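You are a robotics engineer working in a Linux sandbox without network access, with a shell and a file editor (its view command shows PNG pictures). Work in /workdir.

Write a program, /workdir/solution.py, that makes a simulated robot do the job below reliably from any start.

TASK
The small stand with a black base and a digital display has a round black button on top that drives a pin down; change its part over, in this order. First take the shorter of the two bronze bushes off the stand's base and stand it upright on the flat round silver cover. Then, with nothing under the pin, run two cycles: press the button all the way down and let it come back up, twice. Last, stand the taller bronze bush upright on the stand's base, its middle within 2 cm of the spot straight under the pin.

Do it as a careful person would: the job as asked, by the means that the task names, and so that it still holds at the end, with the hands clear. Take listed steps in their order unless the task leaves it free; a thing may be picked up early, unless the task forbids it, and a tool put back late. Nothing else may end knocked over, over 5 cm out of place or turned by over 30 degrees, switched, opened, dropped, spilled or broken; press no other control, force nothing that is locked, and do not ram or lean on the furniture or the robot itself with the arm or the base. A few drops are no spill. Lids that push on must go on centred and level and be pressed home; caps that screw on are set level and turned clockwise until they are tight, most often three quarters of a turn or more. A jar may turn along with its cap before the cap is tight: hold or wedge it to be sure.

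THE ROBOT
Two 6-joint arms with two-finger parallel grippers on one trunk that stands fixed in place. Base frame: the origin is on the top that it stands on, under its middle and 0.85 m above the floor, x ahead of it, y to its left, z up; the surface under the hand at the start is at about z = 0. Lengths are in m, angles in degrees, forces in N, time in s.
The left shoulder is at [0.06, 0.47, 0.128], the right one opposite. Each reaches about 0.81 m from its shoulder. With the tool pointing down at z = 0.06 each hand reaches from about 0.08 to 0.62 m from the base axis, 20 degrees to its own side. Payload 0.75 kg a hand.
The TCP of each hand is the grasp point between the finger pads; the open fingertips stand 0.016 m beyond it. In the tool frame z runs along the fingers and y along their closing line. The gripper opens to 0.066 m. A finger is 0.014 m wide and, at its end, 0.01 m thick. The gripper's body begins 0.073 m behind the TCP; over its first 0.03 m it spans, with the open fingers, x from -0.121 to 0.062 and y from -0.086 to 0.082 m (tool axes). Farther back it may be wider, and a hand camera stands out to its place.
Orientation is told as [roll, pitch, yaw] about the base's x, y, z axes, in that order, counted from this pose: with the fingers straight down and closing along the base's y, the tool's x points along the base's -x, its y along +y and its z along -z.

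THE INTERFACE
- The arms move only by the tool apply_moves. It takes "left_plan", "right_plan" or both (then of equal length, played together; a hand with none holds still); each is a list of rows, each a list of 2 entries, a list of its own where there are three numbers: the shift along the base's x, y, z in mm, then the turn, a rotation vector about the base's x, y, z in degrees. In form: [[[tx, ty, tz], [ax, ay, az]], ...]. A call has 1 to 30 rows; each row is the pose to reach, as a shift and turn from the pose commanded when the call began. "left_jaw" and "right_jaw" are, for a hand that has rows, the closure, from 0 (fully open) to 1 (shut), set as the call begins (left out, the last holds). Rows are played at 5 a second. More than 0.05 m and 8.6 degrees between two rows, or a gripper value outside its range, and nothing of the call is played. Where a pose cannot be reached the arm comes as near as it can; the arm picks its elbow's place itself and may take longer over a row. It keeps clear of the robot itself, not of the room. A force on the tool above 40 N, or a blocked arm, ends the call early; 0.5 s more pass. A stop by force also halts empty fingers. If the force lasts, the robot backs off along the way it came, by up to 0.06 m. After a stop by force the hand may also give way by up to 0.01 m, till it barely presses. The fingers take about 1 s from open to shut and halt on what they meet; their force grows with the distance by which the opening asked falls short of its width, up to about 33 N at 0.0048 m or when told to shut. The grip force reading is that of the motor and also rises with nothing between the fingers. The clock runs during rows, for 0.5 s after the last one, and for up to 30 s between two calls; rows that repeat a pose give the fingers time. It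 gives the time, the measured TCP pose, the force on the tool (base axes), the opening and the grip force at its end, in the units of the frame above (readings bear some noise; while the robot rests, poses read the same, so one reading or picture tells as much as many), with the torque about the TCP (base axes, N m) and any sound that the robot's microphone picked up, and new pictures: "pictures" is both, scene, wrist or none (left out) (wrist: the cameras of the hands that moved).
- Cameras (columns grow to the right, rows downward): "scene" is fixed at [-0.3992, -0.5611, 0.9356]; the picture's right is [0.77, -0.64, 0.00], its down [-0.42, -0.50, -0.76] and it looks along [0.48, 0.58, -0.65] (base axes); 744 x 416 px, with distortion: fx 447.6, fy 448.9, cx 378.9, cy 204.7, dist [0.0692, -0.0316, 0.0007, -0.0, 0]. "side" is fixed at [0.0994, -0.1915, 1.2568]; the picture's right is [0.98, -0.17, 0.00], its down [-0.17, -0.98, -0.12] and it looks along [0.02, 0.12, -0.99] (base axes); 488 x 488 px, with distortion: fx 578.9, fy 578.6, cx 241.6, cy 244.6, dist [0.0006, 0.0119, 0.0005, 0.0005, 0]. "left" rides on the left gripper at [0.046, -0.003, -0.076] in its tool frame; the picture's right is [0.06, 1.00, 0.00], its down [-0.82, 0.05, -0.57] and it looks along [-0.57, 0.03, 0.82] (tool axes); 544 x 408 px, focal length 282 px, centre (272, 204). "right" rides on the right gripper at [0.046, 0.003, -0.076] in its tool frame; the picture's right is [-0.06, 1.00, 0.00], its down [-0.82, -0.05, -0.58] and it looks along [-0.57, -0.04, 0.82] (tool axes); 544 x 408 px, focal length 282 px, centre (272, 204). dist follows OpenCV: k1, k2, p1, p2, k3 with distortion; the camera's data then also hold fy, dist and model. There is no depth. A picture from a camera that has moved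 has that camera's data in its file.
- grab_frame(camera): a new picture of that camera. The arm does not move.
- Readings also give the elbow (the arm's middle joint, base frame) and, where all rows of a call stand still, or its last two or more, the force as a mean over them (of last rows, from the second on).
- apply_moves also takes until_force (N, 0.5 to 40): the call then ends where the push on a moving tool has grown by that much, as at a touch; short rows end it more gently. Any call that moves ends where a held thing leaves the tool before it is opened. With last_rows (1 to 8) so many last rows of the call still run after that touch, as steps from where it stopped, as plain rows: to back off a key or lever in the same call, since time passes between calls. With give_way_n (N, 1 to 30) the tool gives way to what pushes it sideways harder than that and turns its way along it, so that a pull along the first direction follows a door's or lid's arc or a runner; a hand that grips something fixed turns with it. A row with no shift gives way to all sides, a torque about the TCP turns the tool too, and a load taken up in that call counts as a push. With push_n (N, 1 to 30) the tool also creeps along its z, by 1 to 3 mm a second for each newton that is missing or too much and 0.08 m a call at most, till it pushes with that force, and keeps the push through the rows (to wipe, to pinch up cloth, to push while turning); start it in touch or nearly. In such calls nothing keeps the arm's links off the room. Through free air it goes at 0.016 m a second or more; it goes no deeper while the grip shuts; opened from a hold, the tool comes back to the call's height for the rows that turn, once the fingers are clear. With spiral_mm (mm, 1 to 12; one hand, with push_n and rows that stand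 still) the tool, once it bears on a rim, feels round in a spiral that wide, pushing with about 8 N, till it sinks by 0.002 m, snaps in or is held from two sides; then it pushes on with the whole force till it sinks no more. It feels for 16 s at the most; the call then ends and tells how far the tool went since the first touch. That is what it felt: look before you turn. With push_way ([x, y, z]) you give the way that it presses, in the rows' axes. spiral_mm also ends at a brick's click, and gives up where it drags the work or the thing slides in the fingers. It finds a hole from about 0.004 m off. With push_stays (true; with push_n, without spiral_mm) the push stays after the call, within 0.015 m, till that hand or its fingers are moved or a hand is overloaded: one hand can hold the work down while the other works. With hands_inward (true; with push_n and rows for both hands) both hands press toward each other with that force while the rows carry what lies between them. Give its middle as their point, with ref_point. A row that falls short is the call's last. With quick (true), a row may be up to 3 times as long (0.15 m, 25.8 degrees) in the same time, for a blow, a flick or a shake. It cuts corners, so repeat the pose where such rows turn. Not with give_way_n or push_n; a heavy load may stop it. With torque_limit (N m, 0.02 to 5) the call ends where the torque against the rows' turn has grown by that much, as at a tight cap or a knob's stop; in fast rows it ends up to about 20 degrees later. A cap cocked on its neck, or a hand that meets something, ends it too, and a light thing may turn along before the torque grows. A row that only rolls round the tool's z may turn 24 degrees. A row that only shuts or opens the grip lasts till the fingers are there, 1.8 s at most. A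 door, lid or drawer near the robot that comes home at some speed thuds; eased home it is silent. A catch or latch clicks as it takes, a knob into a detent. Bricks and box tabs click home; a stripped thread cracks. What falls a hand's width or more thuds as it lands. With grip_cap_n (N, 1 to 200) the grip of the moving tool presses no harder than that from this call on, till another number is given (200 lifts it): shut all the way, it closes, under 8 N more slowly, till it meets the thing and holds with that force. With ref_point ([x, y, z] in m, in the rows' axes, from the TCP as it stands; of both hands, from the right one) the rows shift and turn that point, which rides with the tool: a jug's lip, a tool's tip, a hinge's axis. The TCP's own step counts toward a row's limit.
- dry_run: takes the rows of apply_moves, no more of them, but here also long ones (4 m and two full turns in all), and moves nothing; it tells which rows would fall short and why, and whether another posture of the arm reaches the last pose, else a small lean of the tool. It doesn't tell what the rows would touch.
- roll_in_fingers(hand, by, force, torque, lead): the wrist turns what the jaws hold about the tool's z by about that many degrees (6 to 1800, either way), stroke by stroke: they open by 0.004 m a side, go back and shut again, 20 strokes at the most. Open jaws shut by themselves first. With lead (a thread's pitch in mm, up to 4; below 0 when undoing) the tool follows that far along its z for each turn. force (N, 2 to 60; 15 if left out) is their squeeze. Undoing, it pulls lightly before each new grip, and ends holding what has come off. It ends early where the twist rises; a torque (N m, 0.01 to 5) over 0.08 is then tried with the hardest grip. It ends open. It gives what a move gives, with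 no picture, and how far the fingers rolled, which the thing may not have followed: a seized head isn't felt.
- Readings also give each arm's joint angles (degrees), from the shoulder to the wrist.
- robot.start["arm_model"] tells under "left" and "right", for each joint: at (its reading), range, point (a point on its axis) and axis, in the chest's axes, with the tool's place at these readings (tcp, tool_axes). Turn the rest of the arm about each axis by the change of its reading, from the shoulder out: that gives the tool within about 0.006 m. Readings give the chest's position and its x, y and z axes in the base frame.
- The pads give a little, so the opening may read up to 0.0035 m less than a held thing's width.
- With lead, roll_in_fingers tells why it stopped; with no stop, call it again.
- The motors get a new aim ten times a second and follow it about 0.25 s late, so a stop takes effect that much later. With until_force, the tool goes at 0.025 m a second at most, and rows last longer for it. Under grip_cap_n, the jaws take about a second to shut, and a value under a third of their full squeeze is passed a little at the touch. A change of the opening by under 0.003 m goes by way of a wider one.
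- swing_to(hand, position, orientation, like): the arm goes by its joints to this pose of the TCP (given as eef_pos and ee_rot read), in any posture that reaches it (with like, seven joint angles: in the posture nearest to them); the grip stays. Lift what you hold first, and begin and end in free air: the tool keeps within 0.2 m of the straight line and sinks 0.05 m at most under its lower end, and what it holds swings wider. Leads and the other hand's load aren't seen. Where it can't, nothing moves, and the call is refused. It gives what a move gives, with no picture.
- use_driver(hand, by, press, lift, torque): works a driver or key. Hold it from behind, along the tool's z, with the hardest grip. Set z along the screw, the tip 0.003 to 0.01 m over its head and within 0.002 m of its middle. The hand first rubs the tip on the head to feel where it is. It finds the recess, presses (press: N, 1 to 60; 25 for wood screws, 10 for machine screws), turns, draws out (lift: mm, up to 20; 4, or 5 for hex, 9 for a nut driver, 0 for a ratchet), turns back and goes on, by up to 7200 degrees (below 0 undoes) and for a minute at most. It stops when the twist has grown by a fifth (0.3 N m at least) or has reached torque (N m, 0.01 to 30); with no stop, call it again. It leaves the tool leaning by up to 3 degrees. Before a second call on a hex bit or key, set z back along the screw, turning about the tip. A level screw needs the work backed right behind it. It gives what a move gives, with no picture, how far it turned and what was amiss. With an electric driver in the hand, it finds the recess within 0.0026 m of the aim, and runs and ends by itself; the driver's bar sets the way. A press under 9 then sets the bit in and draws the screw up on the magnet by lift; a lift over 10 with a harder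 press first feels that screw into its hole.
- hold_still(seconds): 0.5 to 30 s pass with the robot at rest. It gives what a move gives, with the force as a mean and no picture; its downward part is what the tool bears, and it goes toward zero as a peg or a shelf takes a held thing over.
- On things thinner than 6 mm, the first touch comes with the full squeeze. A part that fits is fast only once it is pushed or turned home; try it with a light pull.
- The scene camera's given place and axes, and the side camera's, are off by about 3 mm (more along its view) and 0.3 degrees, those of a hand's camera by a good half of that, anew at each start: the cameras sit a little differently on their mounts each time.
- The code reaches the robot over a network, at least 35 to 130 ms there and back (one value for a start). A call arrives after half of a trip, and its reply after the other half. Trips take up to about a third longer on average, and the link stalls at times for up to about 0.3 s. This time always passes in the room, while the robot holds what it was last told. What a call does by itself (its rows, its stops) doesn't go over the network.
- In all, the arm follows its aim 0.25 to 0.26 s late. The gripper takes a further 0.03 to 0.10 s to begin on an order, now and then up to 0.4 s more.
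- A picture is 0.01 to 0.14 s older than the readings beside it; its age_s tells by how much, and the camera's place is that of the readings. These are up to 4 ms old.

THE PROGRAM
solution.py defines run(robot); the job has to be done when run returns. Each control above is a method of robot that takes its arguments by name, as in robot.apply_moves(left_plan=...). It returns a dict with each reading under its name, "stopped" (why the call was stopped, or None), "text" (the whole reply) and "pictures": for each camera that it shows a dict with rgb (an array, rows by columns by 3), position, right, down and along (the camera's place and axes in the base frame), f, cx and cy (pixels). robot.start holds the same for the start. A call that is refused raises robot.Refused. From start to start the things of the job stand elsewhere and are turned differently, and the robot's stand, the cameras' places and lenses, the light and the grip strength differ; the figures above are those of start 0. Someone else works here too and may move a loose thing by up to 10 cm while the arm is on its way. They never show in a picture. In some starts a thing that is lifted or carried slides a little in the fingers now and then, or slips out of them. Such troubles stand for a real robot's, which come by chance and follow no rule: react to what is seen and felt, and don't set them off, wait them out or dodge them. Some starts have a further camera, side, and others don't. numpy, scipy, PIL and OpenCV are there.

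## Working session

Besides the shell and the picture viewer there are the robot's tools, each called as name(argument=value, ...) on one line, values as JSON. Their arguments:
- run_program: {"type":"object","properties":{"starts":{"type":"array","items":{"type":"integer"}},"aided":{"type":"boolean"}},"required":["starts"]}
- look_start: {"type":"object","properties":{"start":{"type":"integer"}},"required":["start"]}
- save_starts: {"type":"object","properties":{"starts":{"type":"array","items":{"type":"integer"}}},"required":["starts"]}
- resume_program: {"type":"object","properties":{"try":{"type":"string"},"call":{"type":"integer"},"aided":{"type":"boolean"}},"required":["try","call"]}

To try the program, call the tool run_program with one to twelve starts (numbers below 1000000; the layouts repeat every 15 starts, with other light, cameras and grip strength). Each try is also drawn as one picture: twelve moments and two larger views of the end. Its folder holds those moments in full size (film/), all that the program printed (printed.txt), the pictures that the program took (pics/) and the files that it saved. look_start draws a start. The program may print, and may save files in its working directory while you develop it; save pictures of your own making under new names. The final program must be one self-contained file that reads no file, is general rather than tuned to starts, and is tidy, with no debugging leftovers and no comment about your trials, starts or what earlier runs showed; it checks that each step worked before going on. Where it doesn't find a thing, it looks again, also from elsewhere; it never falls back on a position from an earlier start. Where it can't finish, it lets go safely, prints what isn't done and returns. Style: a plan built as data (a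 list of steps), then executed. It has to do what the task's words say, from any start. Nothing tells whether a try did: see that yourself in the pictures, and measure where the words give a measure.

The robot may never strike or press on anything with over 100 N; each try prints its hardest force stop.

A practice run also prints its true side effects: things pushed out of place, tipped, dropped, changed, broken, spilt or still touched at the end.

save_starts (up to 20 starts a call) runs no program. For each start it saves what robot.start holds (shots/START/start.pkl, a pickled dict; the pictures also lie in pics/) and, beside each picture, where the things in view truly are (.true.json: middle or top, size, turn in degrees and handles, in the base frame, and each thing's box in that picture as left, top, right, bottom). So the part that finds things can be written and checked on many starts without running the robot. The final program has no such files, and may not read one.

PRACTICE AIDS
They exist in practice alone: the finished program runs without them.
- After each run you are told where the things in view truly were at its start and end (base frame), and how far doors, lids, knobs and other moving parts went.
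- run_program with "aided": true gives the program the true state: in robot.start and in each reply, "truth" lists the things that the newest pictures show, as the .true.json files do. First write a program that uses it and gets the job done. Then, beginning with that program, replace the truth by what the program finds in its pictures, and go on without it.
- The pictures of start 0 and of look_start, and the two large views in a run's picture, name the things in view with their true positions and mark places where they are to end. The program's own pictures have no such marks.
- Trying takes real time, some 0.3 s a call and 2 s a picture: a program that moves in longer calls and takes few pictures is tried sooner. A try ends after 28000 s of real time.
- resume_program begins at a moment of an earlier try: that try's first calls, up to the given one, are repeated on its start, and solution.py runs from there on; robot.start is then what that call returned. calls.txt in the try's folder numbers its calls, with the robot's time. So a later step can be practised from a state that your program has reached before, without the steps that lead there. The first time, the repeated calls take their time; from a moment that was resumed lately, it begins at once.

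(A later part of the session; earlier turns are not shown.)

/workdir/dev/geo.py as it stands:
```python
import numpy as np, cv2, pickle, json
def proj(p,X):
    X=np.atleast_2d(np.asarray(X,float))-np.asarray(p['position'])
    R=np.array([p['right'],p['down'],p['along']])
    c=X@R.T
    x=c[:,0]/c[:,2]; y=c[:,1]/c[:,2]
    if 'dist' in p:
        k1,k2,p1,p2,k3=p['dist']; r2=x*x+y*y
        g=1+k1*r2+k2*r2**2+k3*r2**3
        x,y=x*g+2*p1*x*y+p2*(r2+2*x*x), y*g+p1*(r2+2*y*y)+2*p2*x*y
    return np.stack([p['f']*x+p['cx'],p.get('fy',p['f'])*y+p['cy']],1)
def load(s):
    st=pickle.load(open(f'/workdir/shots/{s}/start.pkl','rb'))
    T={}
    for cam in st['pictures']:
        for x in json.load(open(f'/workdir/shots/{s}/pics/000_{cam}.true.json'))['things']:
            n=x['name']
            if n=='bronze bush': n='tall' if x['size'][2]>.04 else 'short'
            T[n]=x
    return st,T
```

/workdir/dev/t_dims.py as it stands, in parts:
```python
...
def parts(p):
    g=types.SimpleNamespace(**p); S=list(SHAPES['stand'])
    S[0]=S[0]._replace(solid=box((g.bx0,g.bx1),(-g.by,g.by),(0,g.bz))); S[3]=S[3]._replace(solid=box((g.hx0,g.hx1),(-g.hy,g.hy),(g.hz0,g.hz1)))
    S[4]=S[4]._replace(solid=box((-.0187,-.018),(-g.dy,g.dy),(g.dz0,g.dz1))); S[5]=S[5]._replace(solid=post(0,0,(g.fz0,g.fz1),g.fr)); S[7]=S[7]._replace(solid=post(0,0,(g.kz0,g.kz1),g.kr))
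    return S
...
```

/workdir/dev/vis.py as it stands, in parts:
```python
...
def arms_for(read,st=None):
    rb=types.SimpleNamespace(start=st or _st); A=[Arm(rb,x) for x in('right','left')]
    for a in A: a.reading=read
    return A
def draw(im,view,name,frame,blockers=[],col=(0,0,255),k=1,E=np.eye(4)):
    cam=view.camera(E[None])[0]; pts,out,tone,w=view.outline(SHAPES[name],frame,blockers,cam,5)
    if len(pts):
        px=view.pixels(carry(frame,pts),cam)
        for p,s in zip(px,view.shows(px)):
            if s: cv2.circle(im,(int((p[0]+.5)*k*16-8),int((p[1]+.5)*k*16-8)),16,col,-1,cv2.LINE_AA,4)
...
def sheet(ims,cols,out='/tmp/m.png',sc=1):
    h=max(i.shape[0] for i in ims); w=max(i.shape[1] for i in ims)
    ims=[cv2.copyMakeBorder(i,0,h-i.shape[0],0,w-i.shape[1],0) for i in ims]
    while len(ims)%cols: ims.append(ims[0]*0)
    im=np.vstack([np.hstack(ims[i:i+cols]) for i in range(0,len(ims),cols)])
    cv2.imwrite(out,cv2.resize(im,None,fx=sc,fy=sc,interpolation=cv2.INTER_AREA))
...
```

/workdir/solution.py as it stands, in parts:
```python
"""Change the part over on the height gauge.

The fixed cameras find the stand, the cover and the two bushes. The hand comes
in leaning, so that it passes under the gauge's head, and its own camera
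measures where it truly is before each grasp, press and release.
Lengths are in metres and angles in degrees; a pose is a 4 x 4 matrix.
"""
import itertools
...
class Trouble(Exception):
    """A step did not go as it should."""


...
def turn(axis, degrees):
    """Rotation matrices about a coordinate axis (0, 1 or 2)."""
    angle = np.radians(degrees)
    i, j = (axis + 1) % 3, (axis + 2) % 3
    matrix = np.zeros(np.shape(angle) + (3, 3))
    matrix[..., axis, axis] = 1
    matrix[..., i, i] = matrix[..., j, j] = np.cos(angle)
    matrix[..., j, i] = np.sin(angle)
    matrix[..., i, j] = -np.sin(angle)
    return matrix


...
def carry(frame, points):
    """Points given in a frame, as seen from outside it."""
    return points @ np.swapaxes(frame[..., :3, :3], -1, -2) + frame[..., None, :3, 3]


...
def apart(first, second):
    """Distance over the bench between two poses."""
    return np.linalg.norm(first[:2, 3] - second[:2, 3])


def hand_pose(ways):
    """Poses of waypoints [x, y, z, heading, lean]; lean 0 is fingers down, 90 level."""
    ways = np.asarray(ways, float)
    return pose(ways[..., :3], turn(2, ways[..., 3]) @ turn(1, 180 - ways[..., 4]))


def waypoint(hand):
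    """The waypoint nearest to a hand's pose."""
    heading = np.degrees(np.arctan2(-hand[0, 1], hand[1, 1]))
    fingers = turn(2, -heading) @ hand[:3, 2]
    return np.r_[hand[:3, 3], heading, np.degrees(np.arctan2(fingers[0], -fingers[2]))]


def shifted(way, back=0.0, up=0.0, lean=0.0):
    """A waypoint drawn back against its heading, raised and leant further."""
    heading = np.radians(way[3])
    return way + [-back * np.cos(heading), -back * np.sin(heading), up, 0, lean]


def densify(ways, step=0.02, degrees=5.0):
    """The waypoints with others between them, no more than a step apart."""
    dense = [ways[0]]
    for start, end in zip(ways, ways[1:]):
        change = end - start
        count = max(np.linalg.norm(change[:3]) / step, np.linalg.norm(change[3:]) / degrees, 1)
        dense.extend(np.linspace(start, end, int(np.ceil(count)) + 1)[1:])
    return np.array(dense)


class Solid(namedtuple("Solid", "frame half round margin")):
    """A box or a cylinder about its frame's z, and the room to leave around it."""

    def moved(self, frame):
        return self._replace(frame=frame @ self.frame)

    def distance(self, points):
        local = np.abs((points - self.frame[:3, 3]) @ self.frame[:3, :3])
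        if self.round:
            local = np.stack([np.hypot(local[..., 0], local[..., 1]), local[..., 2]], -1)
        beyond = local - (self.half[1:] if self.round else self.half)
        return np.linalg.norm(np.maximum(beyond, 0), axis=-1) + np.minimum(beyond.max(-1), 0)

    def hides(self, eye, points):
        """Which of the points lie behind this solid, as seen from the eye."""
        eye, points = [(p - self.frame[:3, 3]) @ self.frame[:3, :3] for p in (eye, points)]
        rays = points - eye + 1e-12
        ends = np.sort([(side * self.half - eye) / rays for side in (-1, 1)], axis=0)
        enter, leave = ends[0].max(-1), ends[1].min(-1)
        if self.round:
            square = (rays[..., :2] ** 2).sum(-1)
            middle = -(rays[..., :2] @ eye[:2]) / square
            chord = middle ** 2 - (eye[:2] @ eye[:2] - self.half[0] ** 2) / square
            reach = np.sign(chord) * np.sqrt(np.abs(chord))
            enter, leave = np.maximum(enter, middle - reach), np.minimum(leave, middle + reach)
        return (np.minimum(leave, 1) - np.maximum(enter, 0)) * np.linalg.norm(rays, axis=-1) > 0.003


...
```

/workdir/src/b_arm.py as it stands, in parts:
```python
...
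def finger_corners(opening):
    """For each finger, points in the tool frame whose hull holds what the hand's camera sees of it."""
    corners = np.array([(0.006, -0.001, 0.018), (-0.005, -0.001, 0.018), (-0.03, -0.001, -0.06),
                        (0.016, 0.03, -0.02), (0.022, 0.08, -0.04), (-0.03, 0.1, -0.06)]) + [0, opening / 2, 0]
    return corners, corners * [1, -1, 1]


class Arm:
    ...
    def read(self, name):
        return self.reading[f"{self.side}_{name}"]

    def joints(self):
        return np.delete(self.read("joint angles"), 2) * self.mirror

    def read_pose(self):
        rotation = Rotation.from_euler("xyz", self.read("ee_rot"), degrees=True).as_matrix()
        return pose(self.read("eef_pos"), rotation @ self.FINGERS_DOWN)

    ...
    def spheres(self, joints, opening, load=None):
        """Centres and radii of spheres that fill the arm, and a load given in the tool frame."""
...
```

View /tmp/m.png

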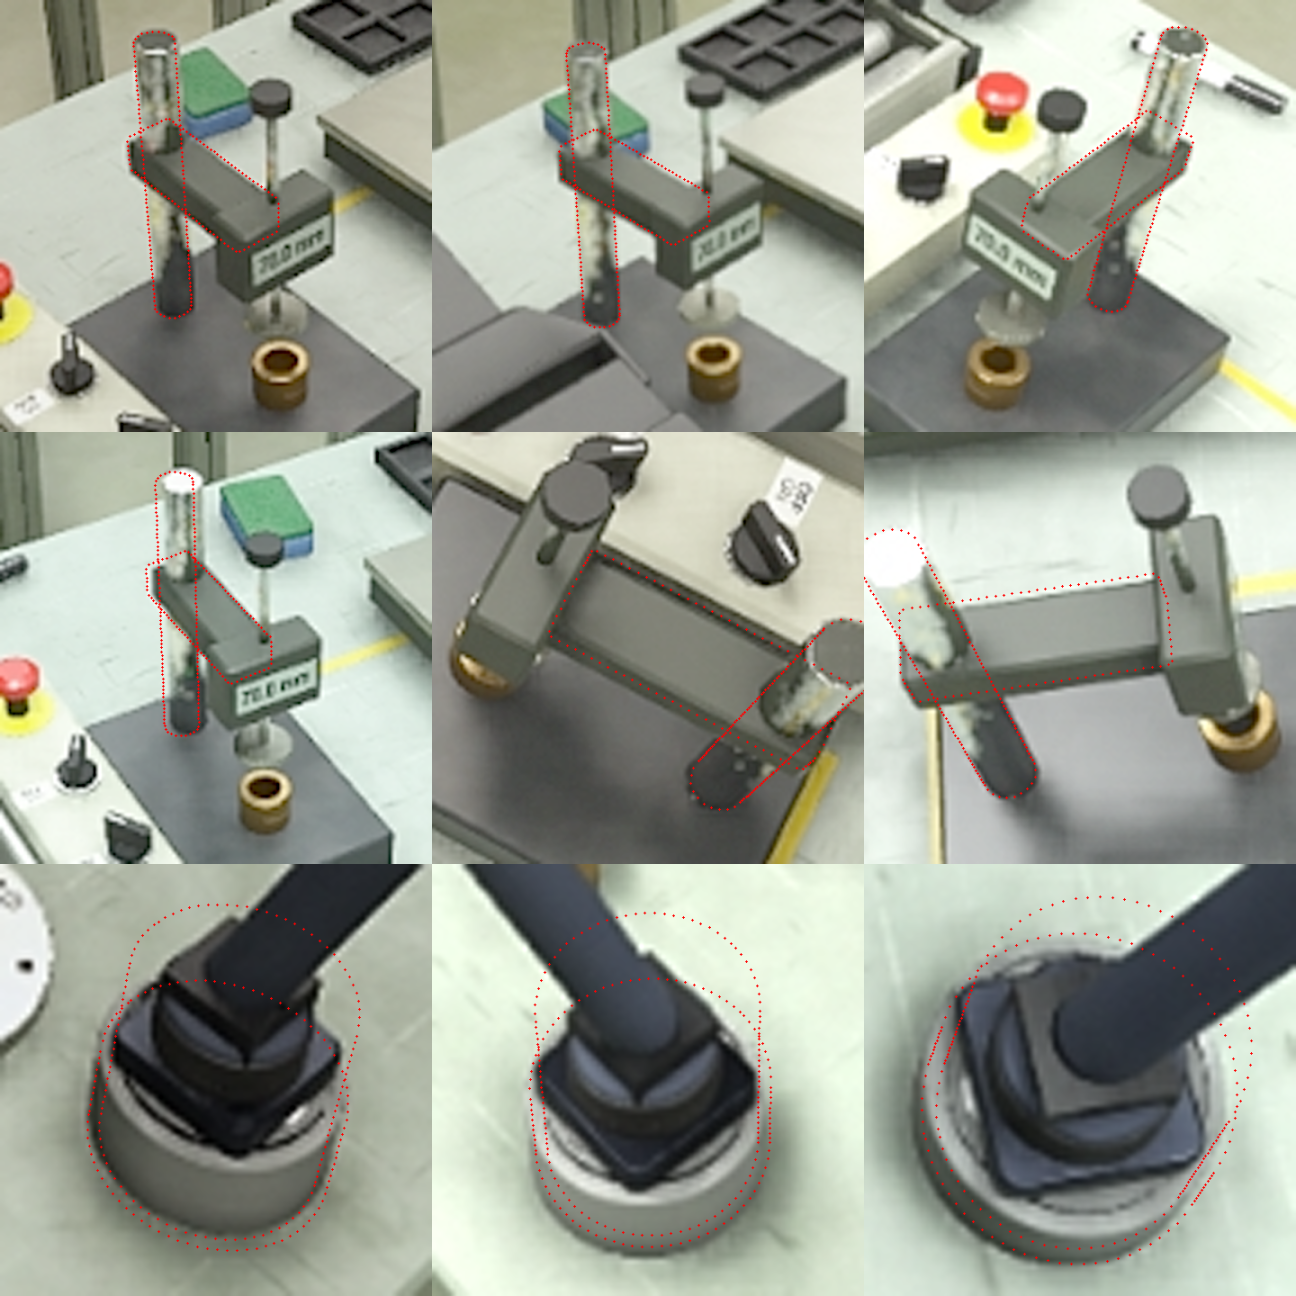

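```bash
cd /workdir; cat > src/a_geometry.py <<'E'
"""Change the part over on the height gauge.

The fixed cameras find the stand, the cover and the two bushes. The hand comes
in leaning, so that it passes under the gauge's head, and its own camera
measures where it truly is before each grasp, press and release.
Lengths are in metres and angles in degrees; a pose is a 4 x 4 matrix.
"""
import itertools
from collections import namedtuple

import cv2
import numpy as np
from scipy.spatial.transform import Rotation


class Trouble(Exception):
    """A step did not go as it should."""


# ------------------------------------------------------------------ geometry

def turn(axis, degrees):
    """Rotation matrices about a coordinate axis (0, 1 or 2)."""
    angle = np.radians(degrees)
    i, j = (axis + 1) % 3, (axis + 2) % 3
    matrix = np.zeros(np.shape(angle) + (3, 3))
    matrix[..., axis, axis] = 1
    matrix[..., i, i] = matrix[..., j, j] = np.cos(angle)
    matrix[..., j, i] = np.sin(angle)
    matrix[..., i, j] = -np.sin(angle)
    return matrix


def pose(position=(0, 0, 0), rotation=np.eye(3)):
    position = np.asarray(position, float)
    matrix = np.zeros(position.shape[:-1] + (4, 4))
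    matrix[..., :3, :3], matrix[..., :3, 3], matrix[..., 3, 3] = rotation, position, 1
    return matrix


def nudge(steps):
    """The poses of shifts and turns [x, y, z, rotation vector]."""
    return pose(steps[..., :3], Rotation.from_rotvec(steps[..., 3:], degrees=True).as_matrix())


def carry(frame, points):
    """Points given in a frame, as seen from outside it."""
    return points @ np.swapaxes(frame[..., :3, :3], -1, -2) + frame[..., None, :3, 3]


def unit(vectors):
    return vectors / np.maximum(np.linalg.norm(vectors, axis=-1, keepdims=True), 1e-12)


def wrap(degrees):
    return (degrees + 180) % 360 - 180


def apart(first, second):
    """Distance over the bench between two poses."""
    return np.linalg.norm(first[:2, 3] - second[:2, 3])


def tilt(frame):
    """The angle between a frame's z axis and the vertical."""
    return np.degrees(np.arccos(min(abs(frame[2, 2]), 1)))


def hand_pose(ways):
    """Poses of waypoints [x, y, z, heading, lean]; lean 0 is fingers down, 90 level."""
    ways = np.asarray(ways, float)
    return pose(ways[..., :3], turn(2, ways[..., 3]) @ turn(1, 180 - ways[..., 4]))


def waypoint(hand):
    """The waypoint nearest to a hand's pose."""
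    heading = np.degrees(np.arctan2(-hand[0, 1], hand[1, 1]))
    fingers = turn(2, -heading) @ hand[:3, 2]
    return np.r_[hand[:3, 3], heading, np.degrees(np.arctan2(fingers[0], -fingers[2]))]


def shifted(way, back=0.0, up=0.0, lean=0.0):
    """A waypoint drawn back against its heading, raised and leant further."""
    heading = np.radians(way[3])
    return way + [-back * np.cos(heading), -back * np.sin(heading), up, 0, lean]


def densify(ways, step=0.02, degrees=5.0):
    """The waypoints with others between them, no more than a step apart."""
    dense = [ways[0]]
    for start, end in zip(ways, ways[1:]):
        change = end - start
        count = max(np.linalg.norm(change[:3]) / step, np.linalg.norm(change[3:]) / degrees, 1)
        dense.extend(np.linspace(start, end, int(np.ceil(count)) + 1)[1:])
    return np.array(dense)


class Solid(namedtuple("Solid", "frame half round margin")):
    """A box or a cylinder about its frame's z, and the room to leave around it."""

    def moved(self, frame):
        return self._replace(frame=frame @ self.frame)

    def local(self, points):
        return (points - self.frame[:3, 3]) @ self.frame[:3, :3]

    def distance(self, points):
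        local = np.abs(self.local(points))
        if self.round:
            local = np.stack([np.hypot(local[..., 0], local[..., 1]), local[..., 2]], -1)
        beyond = local - (self.half[1:] if self.round else self.half)
        return np.linalg.norm(np.maximum(beyond, 0), axis=-1) + np.minimum(beyond.max(-1), 0)

    def hides(self, eye, points):
        """Which of the points lie behind this solid, as seen from the eye."""
        eye = self.local(eye)
        rays = self.local(points) - eye + 1e-12
        ends = np.sort([(side * self.half - eye) / rays for side in (-1, 1)], axis=0)
        enter, leave = ends[0].max(-1), ends[1].min(-1)
        if self.round:
            square = (rays[..., :2] ** 2).sum(-1)
            middle = -(rays[..., :2] @ eye[:2]) / square
            chord = middle ** 2 - (eye[:2] @ eye[:2] - self.half[0] ** 2) / square
            reach = np.sign(chord) * np.sqrt(np.abs(chord))
            enter, leave = np.maximum(enter, middle - reach), np.minimum(leave, middle + reach)
        return (np.minimum(leave, 1) - np.maximum(enter, 0)) * np.linalg.norm(rays, axis=-1) > 0.003

    def silhouette(self, eye, spacing):
        """Points of the outline that the eye sees, with directions along it and out of it."""
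        eye, axes, half = self.local(eye), np.eye(3), self.half
        lines, found = [], [np.zeros((0, 9))]
        if self.round:
            facing = np.degrees(np.arctan2(eye[1], eye[0]))
            spread = np.degrees(np.arccos(half[0] / max(np.hypot(*eye[:2]), half[0])))
            lines = [(out, 2) for out in turn(2, [facing - spread, facing + spread])[..., 0]]
            rim = turn(2, np.arange(0, 360, np.degrees(spacing / half[0])))
            for end in (-1, 1):
                arc = rim[(rim[..., 0] @ eye > half[0]) != (end * eye[2] > half[2])]
                out = arc[..., 0] + end * axes[2]
                found.append(np.c_[half * out, arc[..., 1], out])
        else:
            for axis, a, b in itertools.product(range(3), (-1, 1), (-1, 1)):
                i, j = (axis + 1) % 3, (axis + 2) % 3
                if (a * eye[i] > half[i]) != (b * eye[j] > half[j]):
                    lines.append((a * axes[i] + b * axes[j], axis))
        for out, axis in lines:
            count = int(2 * half[axis] / spacing)
            steps = spacing * (np.arange(count) - (count - 1) / 2)[:, None]
            found.append(np.c_[half * out + steps * axes[axis], np.tile([*axes[axis], *out], (count, 1))])
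        points, along, out = (part @ self.frame[:3, :3].T for part in np.hsplit(np.vstack(found), 3))
        return points + self.frame[:3, 3], along, out


def box(x, y, z, margin=0.025):
    spans = np.array([x, y, z], float)
    return Solid(pose(spans.mean(1)), np.abs(spans[:, 1] - spans[:, 0]) / 2, False, margin)


def post(x, y, z, radius, margin=0.025):
    return box((x - radius, x + radius), (y - radius, y + radius), z, margin)._replace(round=True)


def rod(start, end, radius, margin=0.025):
    start, end = np.asarray(start, float), np.asarray(end, float)
    along = unit(end - start)
    across = unit(np.cross(along, np.eye(3)[np.argmin(np.abs(along))]))
    frame = pose((start + end) / 2, np.stack([across, np.cross(along, across), along], 1))
    return Solid(frame, np.array([radius, radius, np.linalg.norm(end - start) / 2]), True, margin)


# -------------------------------------------------------------------- shapes

BUSH_RADIUS, BUSH_HEIGHT = 0.02, {"short": 0.032, "tall": 0.05}
COVER_RADIUS, COVER_TOP = 0.07, 0.012
BASE_TOP, BUTTON_TOP, STROKE = 0.045, 0.309, 0.07

# A thing is a list of parts. The outline of each part with a weight is sought by its tone.
Part = namedtuple("Part", "name solid tone weight", defaults=(0, 0))
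LIGHT, DARK, BRONZE, SILVER, GREEN = range(5)
BASE = box((-0.066, 0.162), (-0.0786, 0.0786), (0, BASE_TOP), 0.014)
DISPLAY = box((-0.0187, -0.0173), (-0.0333, 0.0333), (0.178, 0.204), 0.018)
SHAPES = {
    # The stand counts from the bench under its pin; x runs from the display to the column.
    "stand": [Part("base", BASE, DARK, 1),
              Part("column", post(0.124, 0, (BASE_TOP, 0.285), 0.014)),
              Part("bracket", box((0.017, 0.14), (-0.018, 0.018), (0.177, 0.205), 0.018)),
              Part("head", box((-0.0173, 0.017), (-0.0385, 0.0385), (0.1625, 0.2225), 0.018), DARK, 0.5),
              Part("display", DISPLAY, LIGHT, 3),
              Part("foot", post(0, 0, (0.116, 0.122), 0.022, 0.01), LIGHT, 0.5),
              Part("pin", post(0, 0, (0.122, 0.297), 0.004, 0.018)),
              Part("button", post(0, 0, (0.297, BUTTON_TOP), 0.0135, 0.018), DARK, 1)],
    "cover": [Part("cover", post(0, 0, (0, COVER_TOP), COVER_RADIUS, 0.014), SILVER, 1)],
    # A bush counts from its middle.
    **{name: [Part(name, post(0, 0, (-height / 2, height / 2), BUSH_RADIUS, 0.02), BRONZE, 1)]
       for name, height in BUSH_HEIGHT.items()},
}
MAST_FOOT = [Part("mast foot", post(0, 0, (0, 0.036), 0.049), DARK, 1)]
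GREEN_BUTTON = [Part("green button", post(0, 0, (0.062, 0.071), 0.012), GREEN, 1)]
BENCH = box((-1, 1), (-1.5, 1.5), (-1, 0), 0.01)
MAST = [post(0, 0, (0, 0.055), 0.05), post(0, 0, (0, 0.095), 0.036),
        rod((0, 0, 0.09), (-0.16, 0, 0.58), 0.02), box((-0.18, -0.05), (-0.08, 0.08), (0.58, 0.76))]
MAST_SPHERES = np.vstack([(0, 0, 0.065, 0.034),
                          np.linspace((0, 0, 0.09, 0.014), (-0.16, 0, 0.58, 0.02), 24),
                          np.linspace((-0.15, 0, 0.62, 0.04), (-0.1, 0, 0.7, 0.06), 4)])
E
cat > src/c_vision.py <<'E'


# -------------------------------------------------------------------- vision

def ramp(values, low, high):
    return np.clip((values - low) / (high - low), 0, 1)


def tones(rgb):
    """Maps of how light, dark, bronze, silver and green each pixel is; a clear edge steps by 1."""
    rgb = cv2.GaussianBlur(rgb.astype(np.float32), (0, 0), 0.7)
    light = rgb.mean(2)
    tint = -np.diff(np.log(rgb + 8), axis=2)                  # red over green, green over blue
    pale = (light >= np.percentile(light[light < 245], 75)) & (light < 245)
    red, yellow = np.moveaxis(tint - np.median(tint[pale], 0), 2, 0)
    hue = red / np.maximum(yellow, 0.05)
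    bronze = ramp(yellow, 0.15, 0.6) * ramp(hue, 0.16, 0.27) * ramp(hue, 1.3, 0.9)
    silver = np.clip(cv2.GaussianBlur(red - yellow, (0, 0), 1), -0.05, 0.12) * ramp(light, 50, 100)
    green = ramp(-red, 0.15, 0.7) * ramp(yellow, 0, 0.15)
    return np.float32([light / 40, -light / 40, bronze / 0.45, silver / 0.04, green / 0.45])


class View:
    """A picture, its camera, and the pixels that the robot leaves free.

    The camera is a fixed one, or that of the arm given as its carrier.
    """

    def __init__(self, picture, arms, carrier=None, offset=np.zeros(3)):
        axes = np.transpose([picture[name] for name in ("right", "down", "along")])
        self.frame = pose(picture["position"] + offset, axes)
        self.focal = np.float32([picture["f"], picture.get("fy", picture["f"])])
        self.centre = np.float32([picture["cx"], picture["cy"]])
        self.distortion = np.float32(picture.get("dist", np.zeros(5)))
        self.tones = tones(picture["rgb"])
        self.free = np.ones(self.tones.shape[1:], np.uint8)
        self.carrier, self.mount = carrier, pose()
        if carrier:
            self.mount = np.linalg.inv(carrier.read_pose()) @ self.frame
            self.frame = carrier.pose() @ self.mount
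            for finger in finger_corners(carrier.read("opening")):
                corners = np.int32(self.pixels(carry(carrier.pose(), finger)))
                cv2.fillConvexPoly(self.free, cv2.convexHull(corners), 0)
        else:
            self.blot_out(MAST_SPHERES[:, :3], MAST_SPHERES[:, 3])
            for arm in arms:
                self.blot_out(*arm.spheres(arm.joints(), arm.read("opening")))

    def blot_out(self, centres, radii):
        depths = (centres - self.frame[:3, 3]) @ self.frame[:3, 2]
        for pixel, radius, depth in zip(self.pixels(centres), radii, depths):
            if depth > 0.1 and np.abs(pixel).max() < 2000:
                size = int(self.focal[0] * (radius + 0.006) / depth)
                cv2.circle(self.free, (int(pixel[0]), int(pixel[1])), size, 0, -1)

    def camera(self, correction):
        """The camera's frame when this correction is made to the hand that carries it."""
        return self.frame @ np.linalg.inv(self.mount) @ correction @ self.mount

    def project(self, local):
        """The pixels of points that are given in the camera's frame."""
        depth = np.maximum(local[..., 2], 1e-3)
        x, y = local[..., 0] / depth, local[..., 1] / depth
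        k1, k2, _, _, k3 = self.distortion
        square = np.minimum(x * x + y * y, 1.3)
        swell = 1 + square * (k1 + square * (k2 + square * k3))
        return np.stack([x * swell, y * swell], -1) * self.focal + self.centre

    def pixels(self, points, camera=None):
        return self.project(carry(np.linalg.inv(self.frame if camera is None else camera), points))

    def shows(self, pixels):
        height, width = self.free.shape
        x, y = np.moveaxis(np.int32(np.clip(pixels, 0, 9999)), -1, 0)
        inside = (x > 1) & (x < width - 2) & (y > 1) & (y < height - 2)
        return inside & (self.free[y * inside, x * inside] > 0)

    def sample(self, pixels, tone):
        height, width = self.free.shape
        x, y = np.moveaxis(np.float32(pixels), -1, 0)
        return cv2.remap(self.tones.reshape(-1, width), np.clip(x, 0, width - 1),
                         np.clip(y, 0, height - 1) + tone * height, cv2.INTER_LINEAR)

    def outline(self, parts, frame, blockers, camera, spacing):
        """A thing's outline: points in its frame, outward directions in the picture, tones, weights.

        Also the weight that the outline would have with nothing in the way.
        """
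        eye, solids = camera[:3, 3], [part.solid.moved(frame) for part in parts]
        found = []
        for part, solid in zip(parts, solids):
            if part.weight:
                step = spacing * np.linalg.norm(solid.frame[:3, 3] - eye) / self.focal[0]
                points, along, out = solid.silhouette(eye, min(step, 0.4 * max(solid.half), 0.012))
                rows = np.c_[points, along, out, np.tile([part.tone, part.weight], (len(points), 1))]
                for other in solids:
                    if other is not solid:
                        rows = rows[~other.hides(eye, rows[:, :3])]
                found.append(rows)
        rows = np.vstack(found)
        whole = rows[:, -1].sum()
        for other in blockers:
            rows = rows[~other.hides(eye, rows[:, :3])]
        points, along, out, tone, weight = np.hsplit(rows, [3, 6, 9, 10])
        pixels, ahead, beside = (self.pixels(points + 1e-4 * way, camera) for way in (0, along, out))
        across = unit(ahead - pixels)[:, ::-1] * [1, -1]
        across *= np.sign((across * (beside - pixels)).sum(1, keepdims=True))
        points = carry(np.linalg.inv(frame), points)
        return *map(np.float32, (points, across, tone[:, 0], weight[:, 0])), whole


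# score: how clearly the outline shows, up to 1; seen: the share of it that is in sight;
# frame: the thing's pose; correction: to the pose of the hand that carries the camera
Fit = namedtuple("Fit", "score seen frame correction")


def fit(view, parts, frame, doubt, hand_doubt=np.zeros(6), blockers=(), floor=None, count=1500, blur=8):
    """Fit a thing's pose, and that of the hand whose camera looks, to the edges in a view.

    The doubts tell how far each may be shifted and turned; floor gives the height that goes with
    a place. Random poses are scored, and the best bred again against ever sharper edges.
    """
    scale, random = np.r_[doubt, hand_doubt], np.random.default_rng(0)

    def poses(states):
        things = nudge(states[:, :6] * scale[:6])
        things = pose(frame[:3, 3] + things[:, :3, 3], things[:, :3, :3] @ frame[:3, :3])
        if floor:
            things[:, 2, 3] = floor(things[:, :3, 3])
        return things, nudge(states[:, 6:] * scale[6:])

    def judge(states, gap, blockers=blockers):
        things, hands = poses(states)
        cameras = view.camera(hands)
        points, outward, tone, weight, whole = view.outline(parts, things[0], blockers, cameras[0], max(5, 1.5 * gap))
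        if not len(points):
            return np.zeros(len(states)), np.zeros(len(states)), np.zeros((len(states), 0)), 1
        pixels = view.project(carry(np.float32(np.linalg.inv(cameras) @ things), points))
        weight = weight * view.shows(pixels)
        contrast = view.sample(pixels - gap * outward, tone) - view.sample(pixels + gap * outward, tone)
        places = (pixels * outward).sum(2)[:, weight[0] > 0]
        return (weight * np.tanh(contrast)).sum(1), weight.sum(1), places, whole

    states = np.vstack([np.zeros(12), random.normal(size=(4 * count, 12)) * (scale > 0)])
    for gap in np.geomspace(blur, 1.2, 7):
        total, seen, _, _ = judge(states, gap, () if floor and gap == blur else blockers)
        merit = total / (np.percentile(seen, 75) + 2) - 0.004 * (states ** 2).sum(1)
        best = states[np.argsort(-merit)[:int(count * gap / blur / 10)]]
        places = judge(best[0] + np.vstack([np.zeros(12), 0.01 * np.eye(12)]), gap)[2]
        slopes = (places[1:] - places[0]) / 0.01 / (0.35 * gap)
        spread = np.linalg.inv(slopes @ slopes.T / (places.shape[1] + 1) + 60 / gap * np.eye(12))
        noise = random.multivariate_normal(np.zeros(12), spread, count) * (scale > 0)
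        states = np.vstack([best, best[np.arange(count) % len(best)] + noise])
    state = np.median(best, 0, keepdims=True)
    (total,), (seen,), _, whole = judge(state, 2.0)
    (thing,), (hand,) = poses(state)
    return Fit(total / (seen + 2), seen / whole, thing, hand)
E
python3 - <<'E'
s=open('/workdir/dev/vis.py').read()
s=s.replace("cam=view.camera(E[None])[0]; pts,out,tone,w=","cam=view.camera(E); pts,out,tone,w,_=")
open('/workdir/dev/vis.py','w').write(s)
E
cat > dev/t_fixed.py <<'E'
exec(open('dev/vis.py').read())
c=sys.argv[1]; ring=[.325,.225,.325,.325,.425,.325,.425,.475,.425,.225,.375,.325,.425,.325,.225]; R=[]
for s in eval(sys.argv[2]):
    st,T=load(s); A=arms_for(st,st); t=time.time()
    v=View(st['pictures'][c],A); M=fit(v,MAST_FOOT,pose(),[.008,.008,0,0,0,0],count=300,blur=3)
    v=View(st['pictures'][c],A,offset=-M.frame[:3,3])
    S=fit(v,SHAPES['stand'],pose((.35,0,0)),[.06,.2,0,0,0,12],count=4000)
    C=fit(v,SHAPES['cover'],pose((.1,0,0)),[.1,.22,0,0,0,0],count=4000)
    bl=[p.solid.moved(S.frame) for p in SHAPES['stand']]
    G=fit(v,GREEN_BUTTON,S.frame@pose((-.125,.25,0)),[.02,.1,0,0,0,0],count=2000,blur=3)
    def sup(P,h):
        P=P*[1,1,0]+[0,0,.005]
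        return h/2+np.where(bl[0].distance(P)<=0,BASE_TOP,np.where(np.linalg.norm(P[:,:2]-C.frame[:2,3],axis=1)<.07,COVER_TOP,0))
    B=fit(v,SHAPES['short'],S.frame,[.04,.04,0,0,0,0],blockers=bl,floor=lambda P:sup(P,.032),count=1000,blur=4)
    if B.score>.4: v.blot_out(B.frame[None,:3,3],[.026])
    D=fit(v,SHAPES['tall'],pose((.12,0,0)),[.1,.2,0,0,0,0],blockers=bl,floor=lambda P:sup(P,.05),count=5000,blur=4)
    f=lambda n,F,t:'%s %.2f %.2f %4.0f %4.0f |'%(n,F.score,F.seen,*((F.frame[:2,3]-t[:2])*1000))
    print('%2d'%s,f('M',M,[0,0]),f('S',S,T['gauge table']['top']),f('C',C,T['bearing cover']['centre']),f('G',G,[.21,ring[s%15]-.238]),f('sh',B,T['short']['centre']),f('ta',D,T['tall']['centre']),round(time.time()-t,1))
E
python3 dev/t_fixed.py scene "range(40)" > /tmp/a.txt & python3 dev/t_fixed.py side "range(20)" > /tmp/b.txt; wait; cat /tmp/a.txt; echo; cat /tmp/b.txt
```

```text
 0 M 0.60 0.73    0    9 | S 0.81 1.00    6   -2 | C 0.83 1.00    5    1 | G 0.88 1.00    4    1 | sh 0.81 1.00    8    2 | ta 0.77 0.52   -1   -1 | 3.6
 1 M 0.54 0.86    9   -2 | S 0.81 1.00   -2    2 | C 0.88 1.00    2    3 | G 0.88 1.00   -1    3 | sh 0.82 0.83    3    2 | ta 0.83 1.00    1    3 | 4.0
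 2 M 0.61 0.80    9    6 | S 0.85 1.00    2   -3 | C 0.71 1.00    7   -1 | G 0.88 1.00    4   -1 | sh 0.85 1.00    5   -1 | ta 0.88 1.00    2   -1 | 4.6
 3 M 0.60 0.88   14   21 | S 0.86 1.00  -20  -25 | C 0.76 1.00  -16  -23 | G 0.88 1.00  -19  -25 | sh 0.82 0.88  -17  -24 | ta 0.19 0.38   -3   -5 | 4.0
 4 M 0.40 0.88   11    1 | S 0.84 1.00    1    5 | C 0.89 1.00    2    5 | G 0.00 0.89    0  -46 | sh 0.81 0.88    6    6 | ta 0.82 1.00   -1    7 | 4.4
 5 M 0.71 0.70   -5   12 | S 0.82 1.00   -4   -2 | C 0.60 1.00    9    3 | G 0.88 1.00   -0   -0 | sh 0.83 1.00   -3    0 | ta 0.87 1.00    1    1 | 3.9
 6 M 0.73 0.80    4   -4 | S 0.64 1.00    2    2 | C 0.90 1.00    5   -6 | G 0.87 1.00    2    0 | sh 0.74 0.92    6   -3 | ta 0.45 1.00    1   -1 | 4.4
 7 M 0.69 0.77    5   10 | S 0.73 1.00    4    3 | C 0.56 1.00   10    9 | G 0.88 1.00    3    6 | sh 0.87 1.00    5    5 | ta 0.86 1.00    2    4 | 3.9
 8 M 0.57 0.87   23   13 | S 0.86 1.00  -20  -16 | C 0.91 1.00  -20  -18 | G 0.88 1.00  -22  -15 | sh 0.83 0.83  -16  -16 | ta 0.84 1.00  -22  -17 | 4.3
 9 M 0.57 0.77   -5    3 | S 0.82 1.00    2   -0 | C 0.82 1.00    6    2 | G 0.88 1.00    2   -0 | sh 0.85 0.83    5    1 | ta 0.86 1.00    3    0 | 4.7
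10 M 0.65 0.77   -2    2 | S 0.86 1.00   -0    3 | C 0.85 1.00    3    4 | G 0.88 1.00   -1    3 | sh 0.84 0.83    3    5 | ta 0.83 1.00    0    3 | 4.0
11 M 0.60 0.77   -4    9 | S 0.72 0.94    2    2 | C 0.77 1.00    6    5 | G 0.88 1.00    2    4 | sh 0.86 1.00    2    1 | ta 0.85 1.00    4    5 | 3.7
12 M 0.63 0.77   -2   -1 | S 0.88 1.00   -1    3 | C 0.82 1.00    7    3 | G 0.00 0.67   -5  -60 | sh 0.77 0.92    4    4 | ta 0.69 0.38   -2    4 | 3.4
13 M 0.61 0.77   -1    2 | S 0.70 1.00    5    2 | C 0.69 1.00    6    5 | G 0.88 1.00    3    3 | sh 0.84 1.00    5    3 | ta 0.85 1.00    3    4 | 4.7
14 M 0.56 0.85    3   -0 | S 0.81 1.00   -1    1 | C 0.84 1.00    1    2 | G 0.88 1.00   -1    2 | sh 0.81 0.79    4    2 | ta 0.84 1.00    1    2 | 5.0
15 M 0.62 0.77   -0    7 | S 0.82 1.00    2    1 | C 0.75 1.00    6    3 | G 0.88 1.00    2    1 | sh 0.83 1.00    4    3 | ta 0.60 0.38   -2    1 | 4.5
16 M 0.67 0.77    2   -2 | S 0.89 1.00    1    1 | C 0.69 1.00   11   -2 | G 0.88 1.00    2    1 | sh 0.86 1.00    4    1 | ta 0.85 1.00    3    1 | 3.9
17 M 0.67 0.77   -5   -1 | S 0.89 1.00    3    6 | C 0.73 1.00    9    3 | G 0.83 0.61    0    5 | sh 0.83 1.00    6    6 | ta 0.87 1.00    2    5 | 3.4
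18 M 0.79 0.79   -1    9 | S 0.76 1.00   -1   -2 | C 0.76 0.72    3   -9 | G 0.88 1.00   -1   -0 | sh 0.77 1.00    2   -2 | ta 0.71 1.00    1   -1 | 4.1
19 M 0.56 0.73   -5   -3 | S 0.81 1.00   -1    2 | C 0.73 1.00    5    4 | G 0.88 1.00   -1    0 | sh 0.83 0.83    3    4 | ta 0.83 1.00    1    2 | 2.9
20 M 0.64 0.77   -7   -0 | S 0.87 1.00   -0   -2 | C 0.69 1.00   10    2 | G 0.88 1.00    1   -1 | sh 0.81 1.00    2    1 | ta 0.87 1.00    2   -0 | 2.7
21 M 0.79 0.77    8   -8 | S 0.69 0.81    3   -1 | C 0.89 1.00    6   -8 | G 0.87 1.00    3    0 | sh 0.80 1.00    6   -3 | ta 0.55 1.00    2   -1 | 2.8
22 M 0.55 0.77   -1   -3 | S 0.82 1.00    1    0 | C 0.85 1.00    3    3 | G 0.88 1.00    1    1 | sh 0.83 0.83    4    3 | ta 0.84 1.00    1    2 | 2.7
23 M 0.60 0.77   -3  -12 | S 0.83 1.00   -2   -0 | C 0.69 1.00    5    5 | G 0.88 1.00   -1   -1 | sh 0.85 0.96   -0    1 | ta 0.86 1.00    0    1 | 2.1
24 M 0.60 0.79   -1   -1 | S 0.86 1.00   -1    4 | C 0.76 1.00    5    6 | G 0.88 1.00   -0    3 | sh 0.85 0.92    3    5 | ta 0.85 1.00    1    3 | 2.4
25 M 0.53 0.73  -14    8 | S 0.85 1.00   -5    2 | C 0.84 1.00    5    2 | G 0.00 1.00   -9  -61 | sh 0.78 0.92   -0    2 | ta 0.83 1.00    1    1 | 2.0
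26 M 0.57 0.77   -3   -2 | S 0.85 1.00    2    0 | C 0.88 1.00    5   -1 | G 0.88 1.00    2    0 | sh 0.81 0.92    4    0 | ta 0.87 1.00    2    0 | 2.6
27 M 0.66 0.77    1    7 | S 0.75 0.82    2   -1 | C 0.80 1.00    5    5 | G 0.88 1.00    2    3 | sh 0.83 1.00    4    3 | ta 0.85 1.00    1    1 | 2.9
28 M 0.65 0.77    0    6 | S 0.66 1.00   -1    5 | C 0.64 1.00    5   10 | G 0.88 1.00   -0    4 | sh 0.84 0.96    2    7 | ta 0.86 1.00    0    5 | 2.5
29 M 0.60 0.75   -7   -1 | S 0.90 1.00   -1    0 | C 0.76 1.00    5   -0 | G 0.88 1.00    1    1 | sh 0.81 0.92    5    0 | ta 0.86 1.00    2    0 | 2.3
30 M 0.59 0.77   -2   -5 | S 0.83 1.00   -4    7 | C 0.86 1.00    0    8 | G 0.88 1.00   -4    7 | sh 0.79 0.83    0    9 | ta 0.79 0.52   -7    6 | 2.7
31 M 0.51 0.76    3    7 | S 0.82 1.00    4    2 | C 0.69 1.00    4    1 | G 0.88 1.00    2    2 | sh 0.75 1.00    7    1 | ta 0.85 1.00    3    1 | 2.8
32 M 0.57 0.80   -2   -1 | S 0.83 1.00   -0   -1 | C 0.82 1.00    4    1 | G 0.88 1.00    2   -1 | sh 0.80 0.83    4   -0 | ta 0.84 1.00    1    0 | 2.0
33 M 0.60 0.79    3   -4 | S 0.85 1.00   -0    1 | C 0.80 1.00    3    4 | G 0.88 1.00    1    0 | sh 0.82 0.83    4    3 | ta 0.80 0.90    1    0 | 2.2
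34 M 0.51 0.79   -4    4 | S 0.87 1.00    3   -3 | C 0.74 1.00    8   -1 | G 0.88 1.00    4   -1 | sh 0.85 0.96    6   -1 | ta 0.85 1.00    3   -2 | 2.4
35 M 0.71 0.73   -5    8 | S 0.82 1.00   -2   -4 | C 0.61 1.00    8    5 | G 0.88 1.00   -2   -2 | sh 0.83 1.00   -2   -1 | ta 0.87 1.00    0   -1 | 2.4
36 M 0.75 0.73   -3    6 | S 0.60 1.00    0    0 | C 0.92 1.00    5   -4 | G 0.88 1.00    1   -1 | sh 0.74 1.00    3   -3 | ta 0.69 1.00    2   -1 | 2.4
37 M 0.60 0.77    6    1 | S 0.79 1.00    2    3 | C 0.75 1.00    5    7 | G 0.88 1.00    0    4 | sh 0.83 0.92    5    7 | ta 0.84 1.00    1    3 | 2.4
38 M 0.56 0.77   -1    0 | S 0.89 1.00    6   -0 | C 0.91 1.00    9   -2 | G 0.88 1.00    3    0 | sh 0.80 1.00    7   -0 | ta 0.86 1.00    3   -0 | 2.3
39 M 0.55 0.81    8    0 | S 0.88 1.00    1   -1 | C 0.89 1.00    4   -1 | G 0.88 1.00    1   -1 | sh 0.80 0.88    6   -1 | ta 0.85 1.00    2   -1 | 2.5

 0 M 0.61 0.89    7    0 | S 0.53 1.00   -6    2 | C 0.91 1.00   -6    3 | G 0.88 1.00   -5    2 | sh 0.62 0.54   -6    2 | ta 0.30 1.00   -6   -6 | 4.0
 1 M 0.62 0.82    5    2 | S 0.57 1.00   -2   -3 | C 0.93 1.00   -2   -5 | G 0.86 1.00   -1   -2 | sh 0.72 0.75   -0   -5 | ta 0.68 1.00   -1   -3 | 3.5
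 2 M 0.60 0.72   12  -11 | S 0.70 1.00   -9    7 | C 0.95 1.00   -9    7 | G 0.88 1.00   -9    8 | sh 0.79 0.67   -6    7 | ta 0.77 1.00   -8    7 | 4.8
 3 M 0.70 0.87    7   -2 | S 0.54 1.00  -10    6 | C 0.95 1.00  -12    7 | G 0.88 1.00  -10    7 | sh 0.53 0.71  -11    6 | ta 0.20 1.00    1   11 | 3.6
 4 M 0.63 0.75   12  -10 | S 0.58 1.00  -10    9 | C 0.93 1.00  -11   10 | G 0.88 1.00  -10   10 | sh 0.71 0.54   -9   13 | ta 0.64 1.00  -10   12 | 4.6
 5 M 0.66 0.67    6  -10 | S 0.77 1.00   -7    9 | C 0.93 0.72   -7    9 | G 0.88 1.00   -6    9 | sh 0.78 0.71   -5    8 | ta 0.82 1.00   -4    9 | 4.1
 6 M 0.67 0.79    2   -3 | S 0.22 1.00    2   10 | C 0.94 1.00   -4    4 | G 0.79 1.00   -3    3 | sh 0.38 0.58   -2    6 | ta 0.35 1.00   -4    3 | 4.1
 7 M 0.66 0.89    4    1 | S 0.54 1.00   -4    1 | C 0.96 1.00   -4    1 | G 0.87 1.00   -3    1 | sh 0.55 0.50   -4    2 | ta 0.27 1.00    6    6 | 4.6
 8 M 0.56 0.82    0   -5 | S 0.68 1.00   -2   -1 | C 0.95 1.00   -3   -5 | G 0.78 1.00   -1   -1 | sh 0.61 0.54   -1   -3 | ta 0.34 1.00   -2   -2 | 4.0
 9 M 0.54 0.64    5   -8 | S 0.72 1.00   -8    5 | C 0.96 1.00   -8    5 | G 0.88 1.00   -8    6 | sh 0.74 0.71   -6    4 | ta 0.81 1.00   -7    5 | 4.0
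10 M 0.56 0.87   -5   -9 | S 0.61 1.00    7    6 | C 0.95 1.00    6    6 | G 0.88 1.00    8    8 | sh 0.72 0.50    8    5 | ta 0.76 1.00    7    6 | 3.9
11 M 0.60 0.79   11    3 | S 0.71 1.00  -11   -1 | C 0.80 1.00  -10   -1 | G 0.88 1.00  -10   -1 | sh 0.74 0.71   -9   -3 | ta 0.81 1.00  -10   -2 | 3.3
12 M 0.70 0.37    7   -3 | S 0.65 1.00   -1    3 | C 0.95 1.00    1    1 | G 0.88 1.00   -1    2 | sh 0.67 0.71    1    2 | ta 0.73 1.00    1    1 | 3.7
13 M 0.62 0.57   -4    1 | S 0.72 1.00    2    8 | C 0.92 1.00    1    6 | G 0.88 1.00    1    6 | sh 0.71 0.75    5    7 | ta 0.20 1.00  108 -151 | 3.3
14 M 0.58 0.77    8    3 | S 0.52 1.00   -4   -1 | C 0.94 1.00   -4   -3 | G 0.86 1.00   -2   -2 | sh 0.78 0.62   -1   -5 | ta 0.66 1.00   -1   -3 | 4.1
15 M 0.74 0.78   11   -5 | S 0.50 1.00   -6    5 | C 0.94 1.00   -5    4 | G 0.83 1.00   -5    4 | sh 0.51 0.46   -5    5 | ta 0.24 1.00    4    9 | 4.3
16 M 0.71 0.86    7    2 | S 0.67 1.00   -9   -7 | C 0.92 1.00  -11   -8 | G 0.88 1.00  -10   -6 | sh 0.74 0.71   -8  -11 | ta 0.70 1.00   -9   -8 | 3.8
17 M 0.46 0.87    3    6 | S 0.80 1.00    5   -8 | C 0.94 1.00    7   -9 | G 0.88 1.00    6   -8 | sh 0.74 0.71    8   -9 | ta 0.74 1.00    7   -8 | 4.0
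18 M 0.57 0.83    0   -1 | S 0.72 1.00    3   -2 | C 0.94 1.00    3   -2 | G 0.88 1.00    3   -3 | sh 0.79 0.71    7   -1 | ta 0.71 0.52    3   -1 | 3.3
19 M 0.64 0.82   11    2 | S 0.70 1.00   -8   -1 | C 0.94 1.00   -8   -4 | G 0.87 1.00   -7   -2 | sh 0.76 0.71   -6   -4 | ta 0.73 1.00   -8   -2 | 3.6
```

```bash
cd /workdir; cat > /tmp/z.py <<'E'
exec(open('dev/vis.py').read())
ims=[];b=[]
for s,c in((0,'side'),(3,'side'),(6,'side'),(7,'side'),(8,'side'),(13,'side'),(15,'side'),(6,'scene'),(21,'scene'),(3,'scene')):
    st,T=load(s); A=arms_for(st,st); v=View(st['pictures'][c],A)
    o=(v.pixels(np.array([T['tall']['centre']]))[0]-20).astype(int); k=4; sl=np.s_[o[1]:o[1]+40,o[0]:o[0]+40]
    ims.append(cv2.resize(st['pictures'][c]['rgb'][sl][...,::-1],None,fx=k,fy=k,interpolation=cv2.INTER_NEAREST))
    b.append(cv2.resize(cv2.cvtColor((v.tones[BRONZE][sl]*114).astype(np.uint8),cv2.COLOR_GRAY2BGR),None,fx=k,fy=k,interpolation=cv2.INTER_NEAREST))
    print(s,c,st['pictures'][c]['rgb'][o[1]+20,o[0]+6:o[0]+22:2].tolist())
sheet(ims+b,10)
E
python3 /tmp/z.py
```

```text
0 side [[140, 154, 139], [138, 152, 138], [140, 153, 137], [139, 142, 113], [251, 250, 202], [168, 167, 125], [10, 5, 0], [18, 13, 3]]
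3 side [[156, 181, 173], [155, 177, 164], [207, 221, 203], [175, 183, 162], [27, 25, 9], [18, 14, 5], [28, 26, 20], [33, 35, 25]]
6 side [[175, 181, 160], [177, 181, 158], [110, 105, 73], [255, 253, 231], [255, 249, 235], [111, 89, 62], [52, 28, 1], [49, 28, 6]]
7 side [[219, 228, 207], [211, 221, 198], [212, 218, 194], [173, 171, 140], [255, 255, 237], [124, 118, 100], [25, 15, 0], [34, 25, 11]]
8 side [[147, 145, 115], [130, 120, 83], [116, 96, 47], [199, 179, 121], [255, 255, 206], [255, 255, 216], [230, 219, 188], [231, 221, 187]]
13 side [[186, 199, 180], [183, 193, 173], [162, 149, 110], [150, 121, 68], [43, 28, 0], [34, 25, 8], [40, 27, 6], [128, 102, 54]]
15 side [[204, 211, 199], [202, 209, 197], [207, 213, 199], [214, 216, 200], [255, 255, 245], [255, 255, 242], [50, 34, 11], [51, 35, 10]]
6 scene [[169, 175, 159], [156, 162, 144], [160, 164, 144], [95, 87, 54], [102, 83, 39], [98, 75, 27], [89, 65, 14], [141, 118, 68]]
21 scene [[181, 191, 174], [169, 177, 161], [174, 179, 160], [88, 80, 48], [99, 81, 35], [104, 84, 34], [105, 84, 33], [104, 82, 31]]
3 scene [[61, 68, 77], [64, 71, 81], [68, 76, 87], [70, 77, 90], [72, 79, 92], [76, 82, 94], [84, 83, 84], [90, 71, 41]]
```

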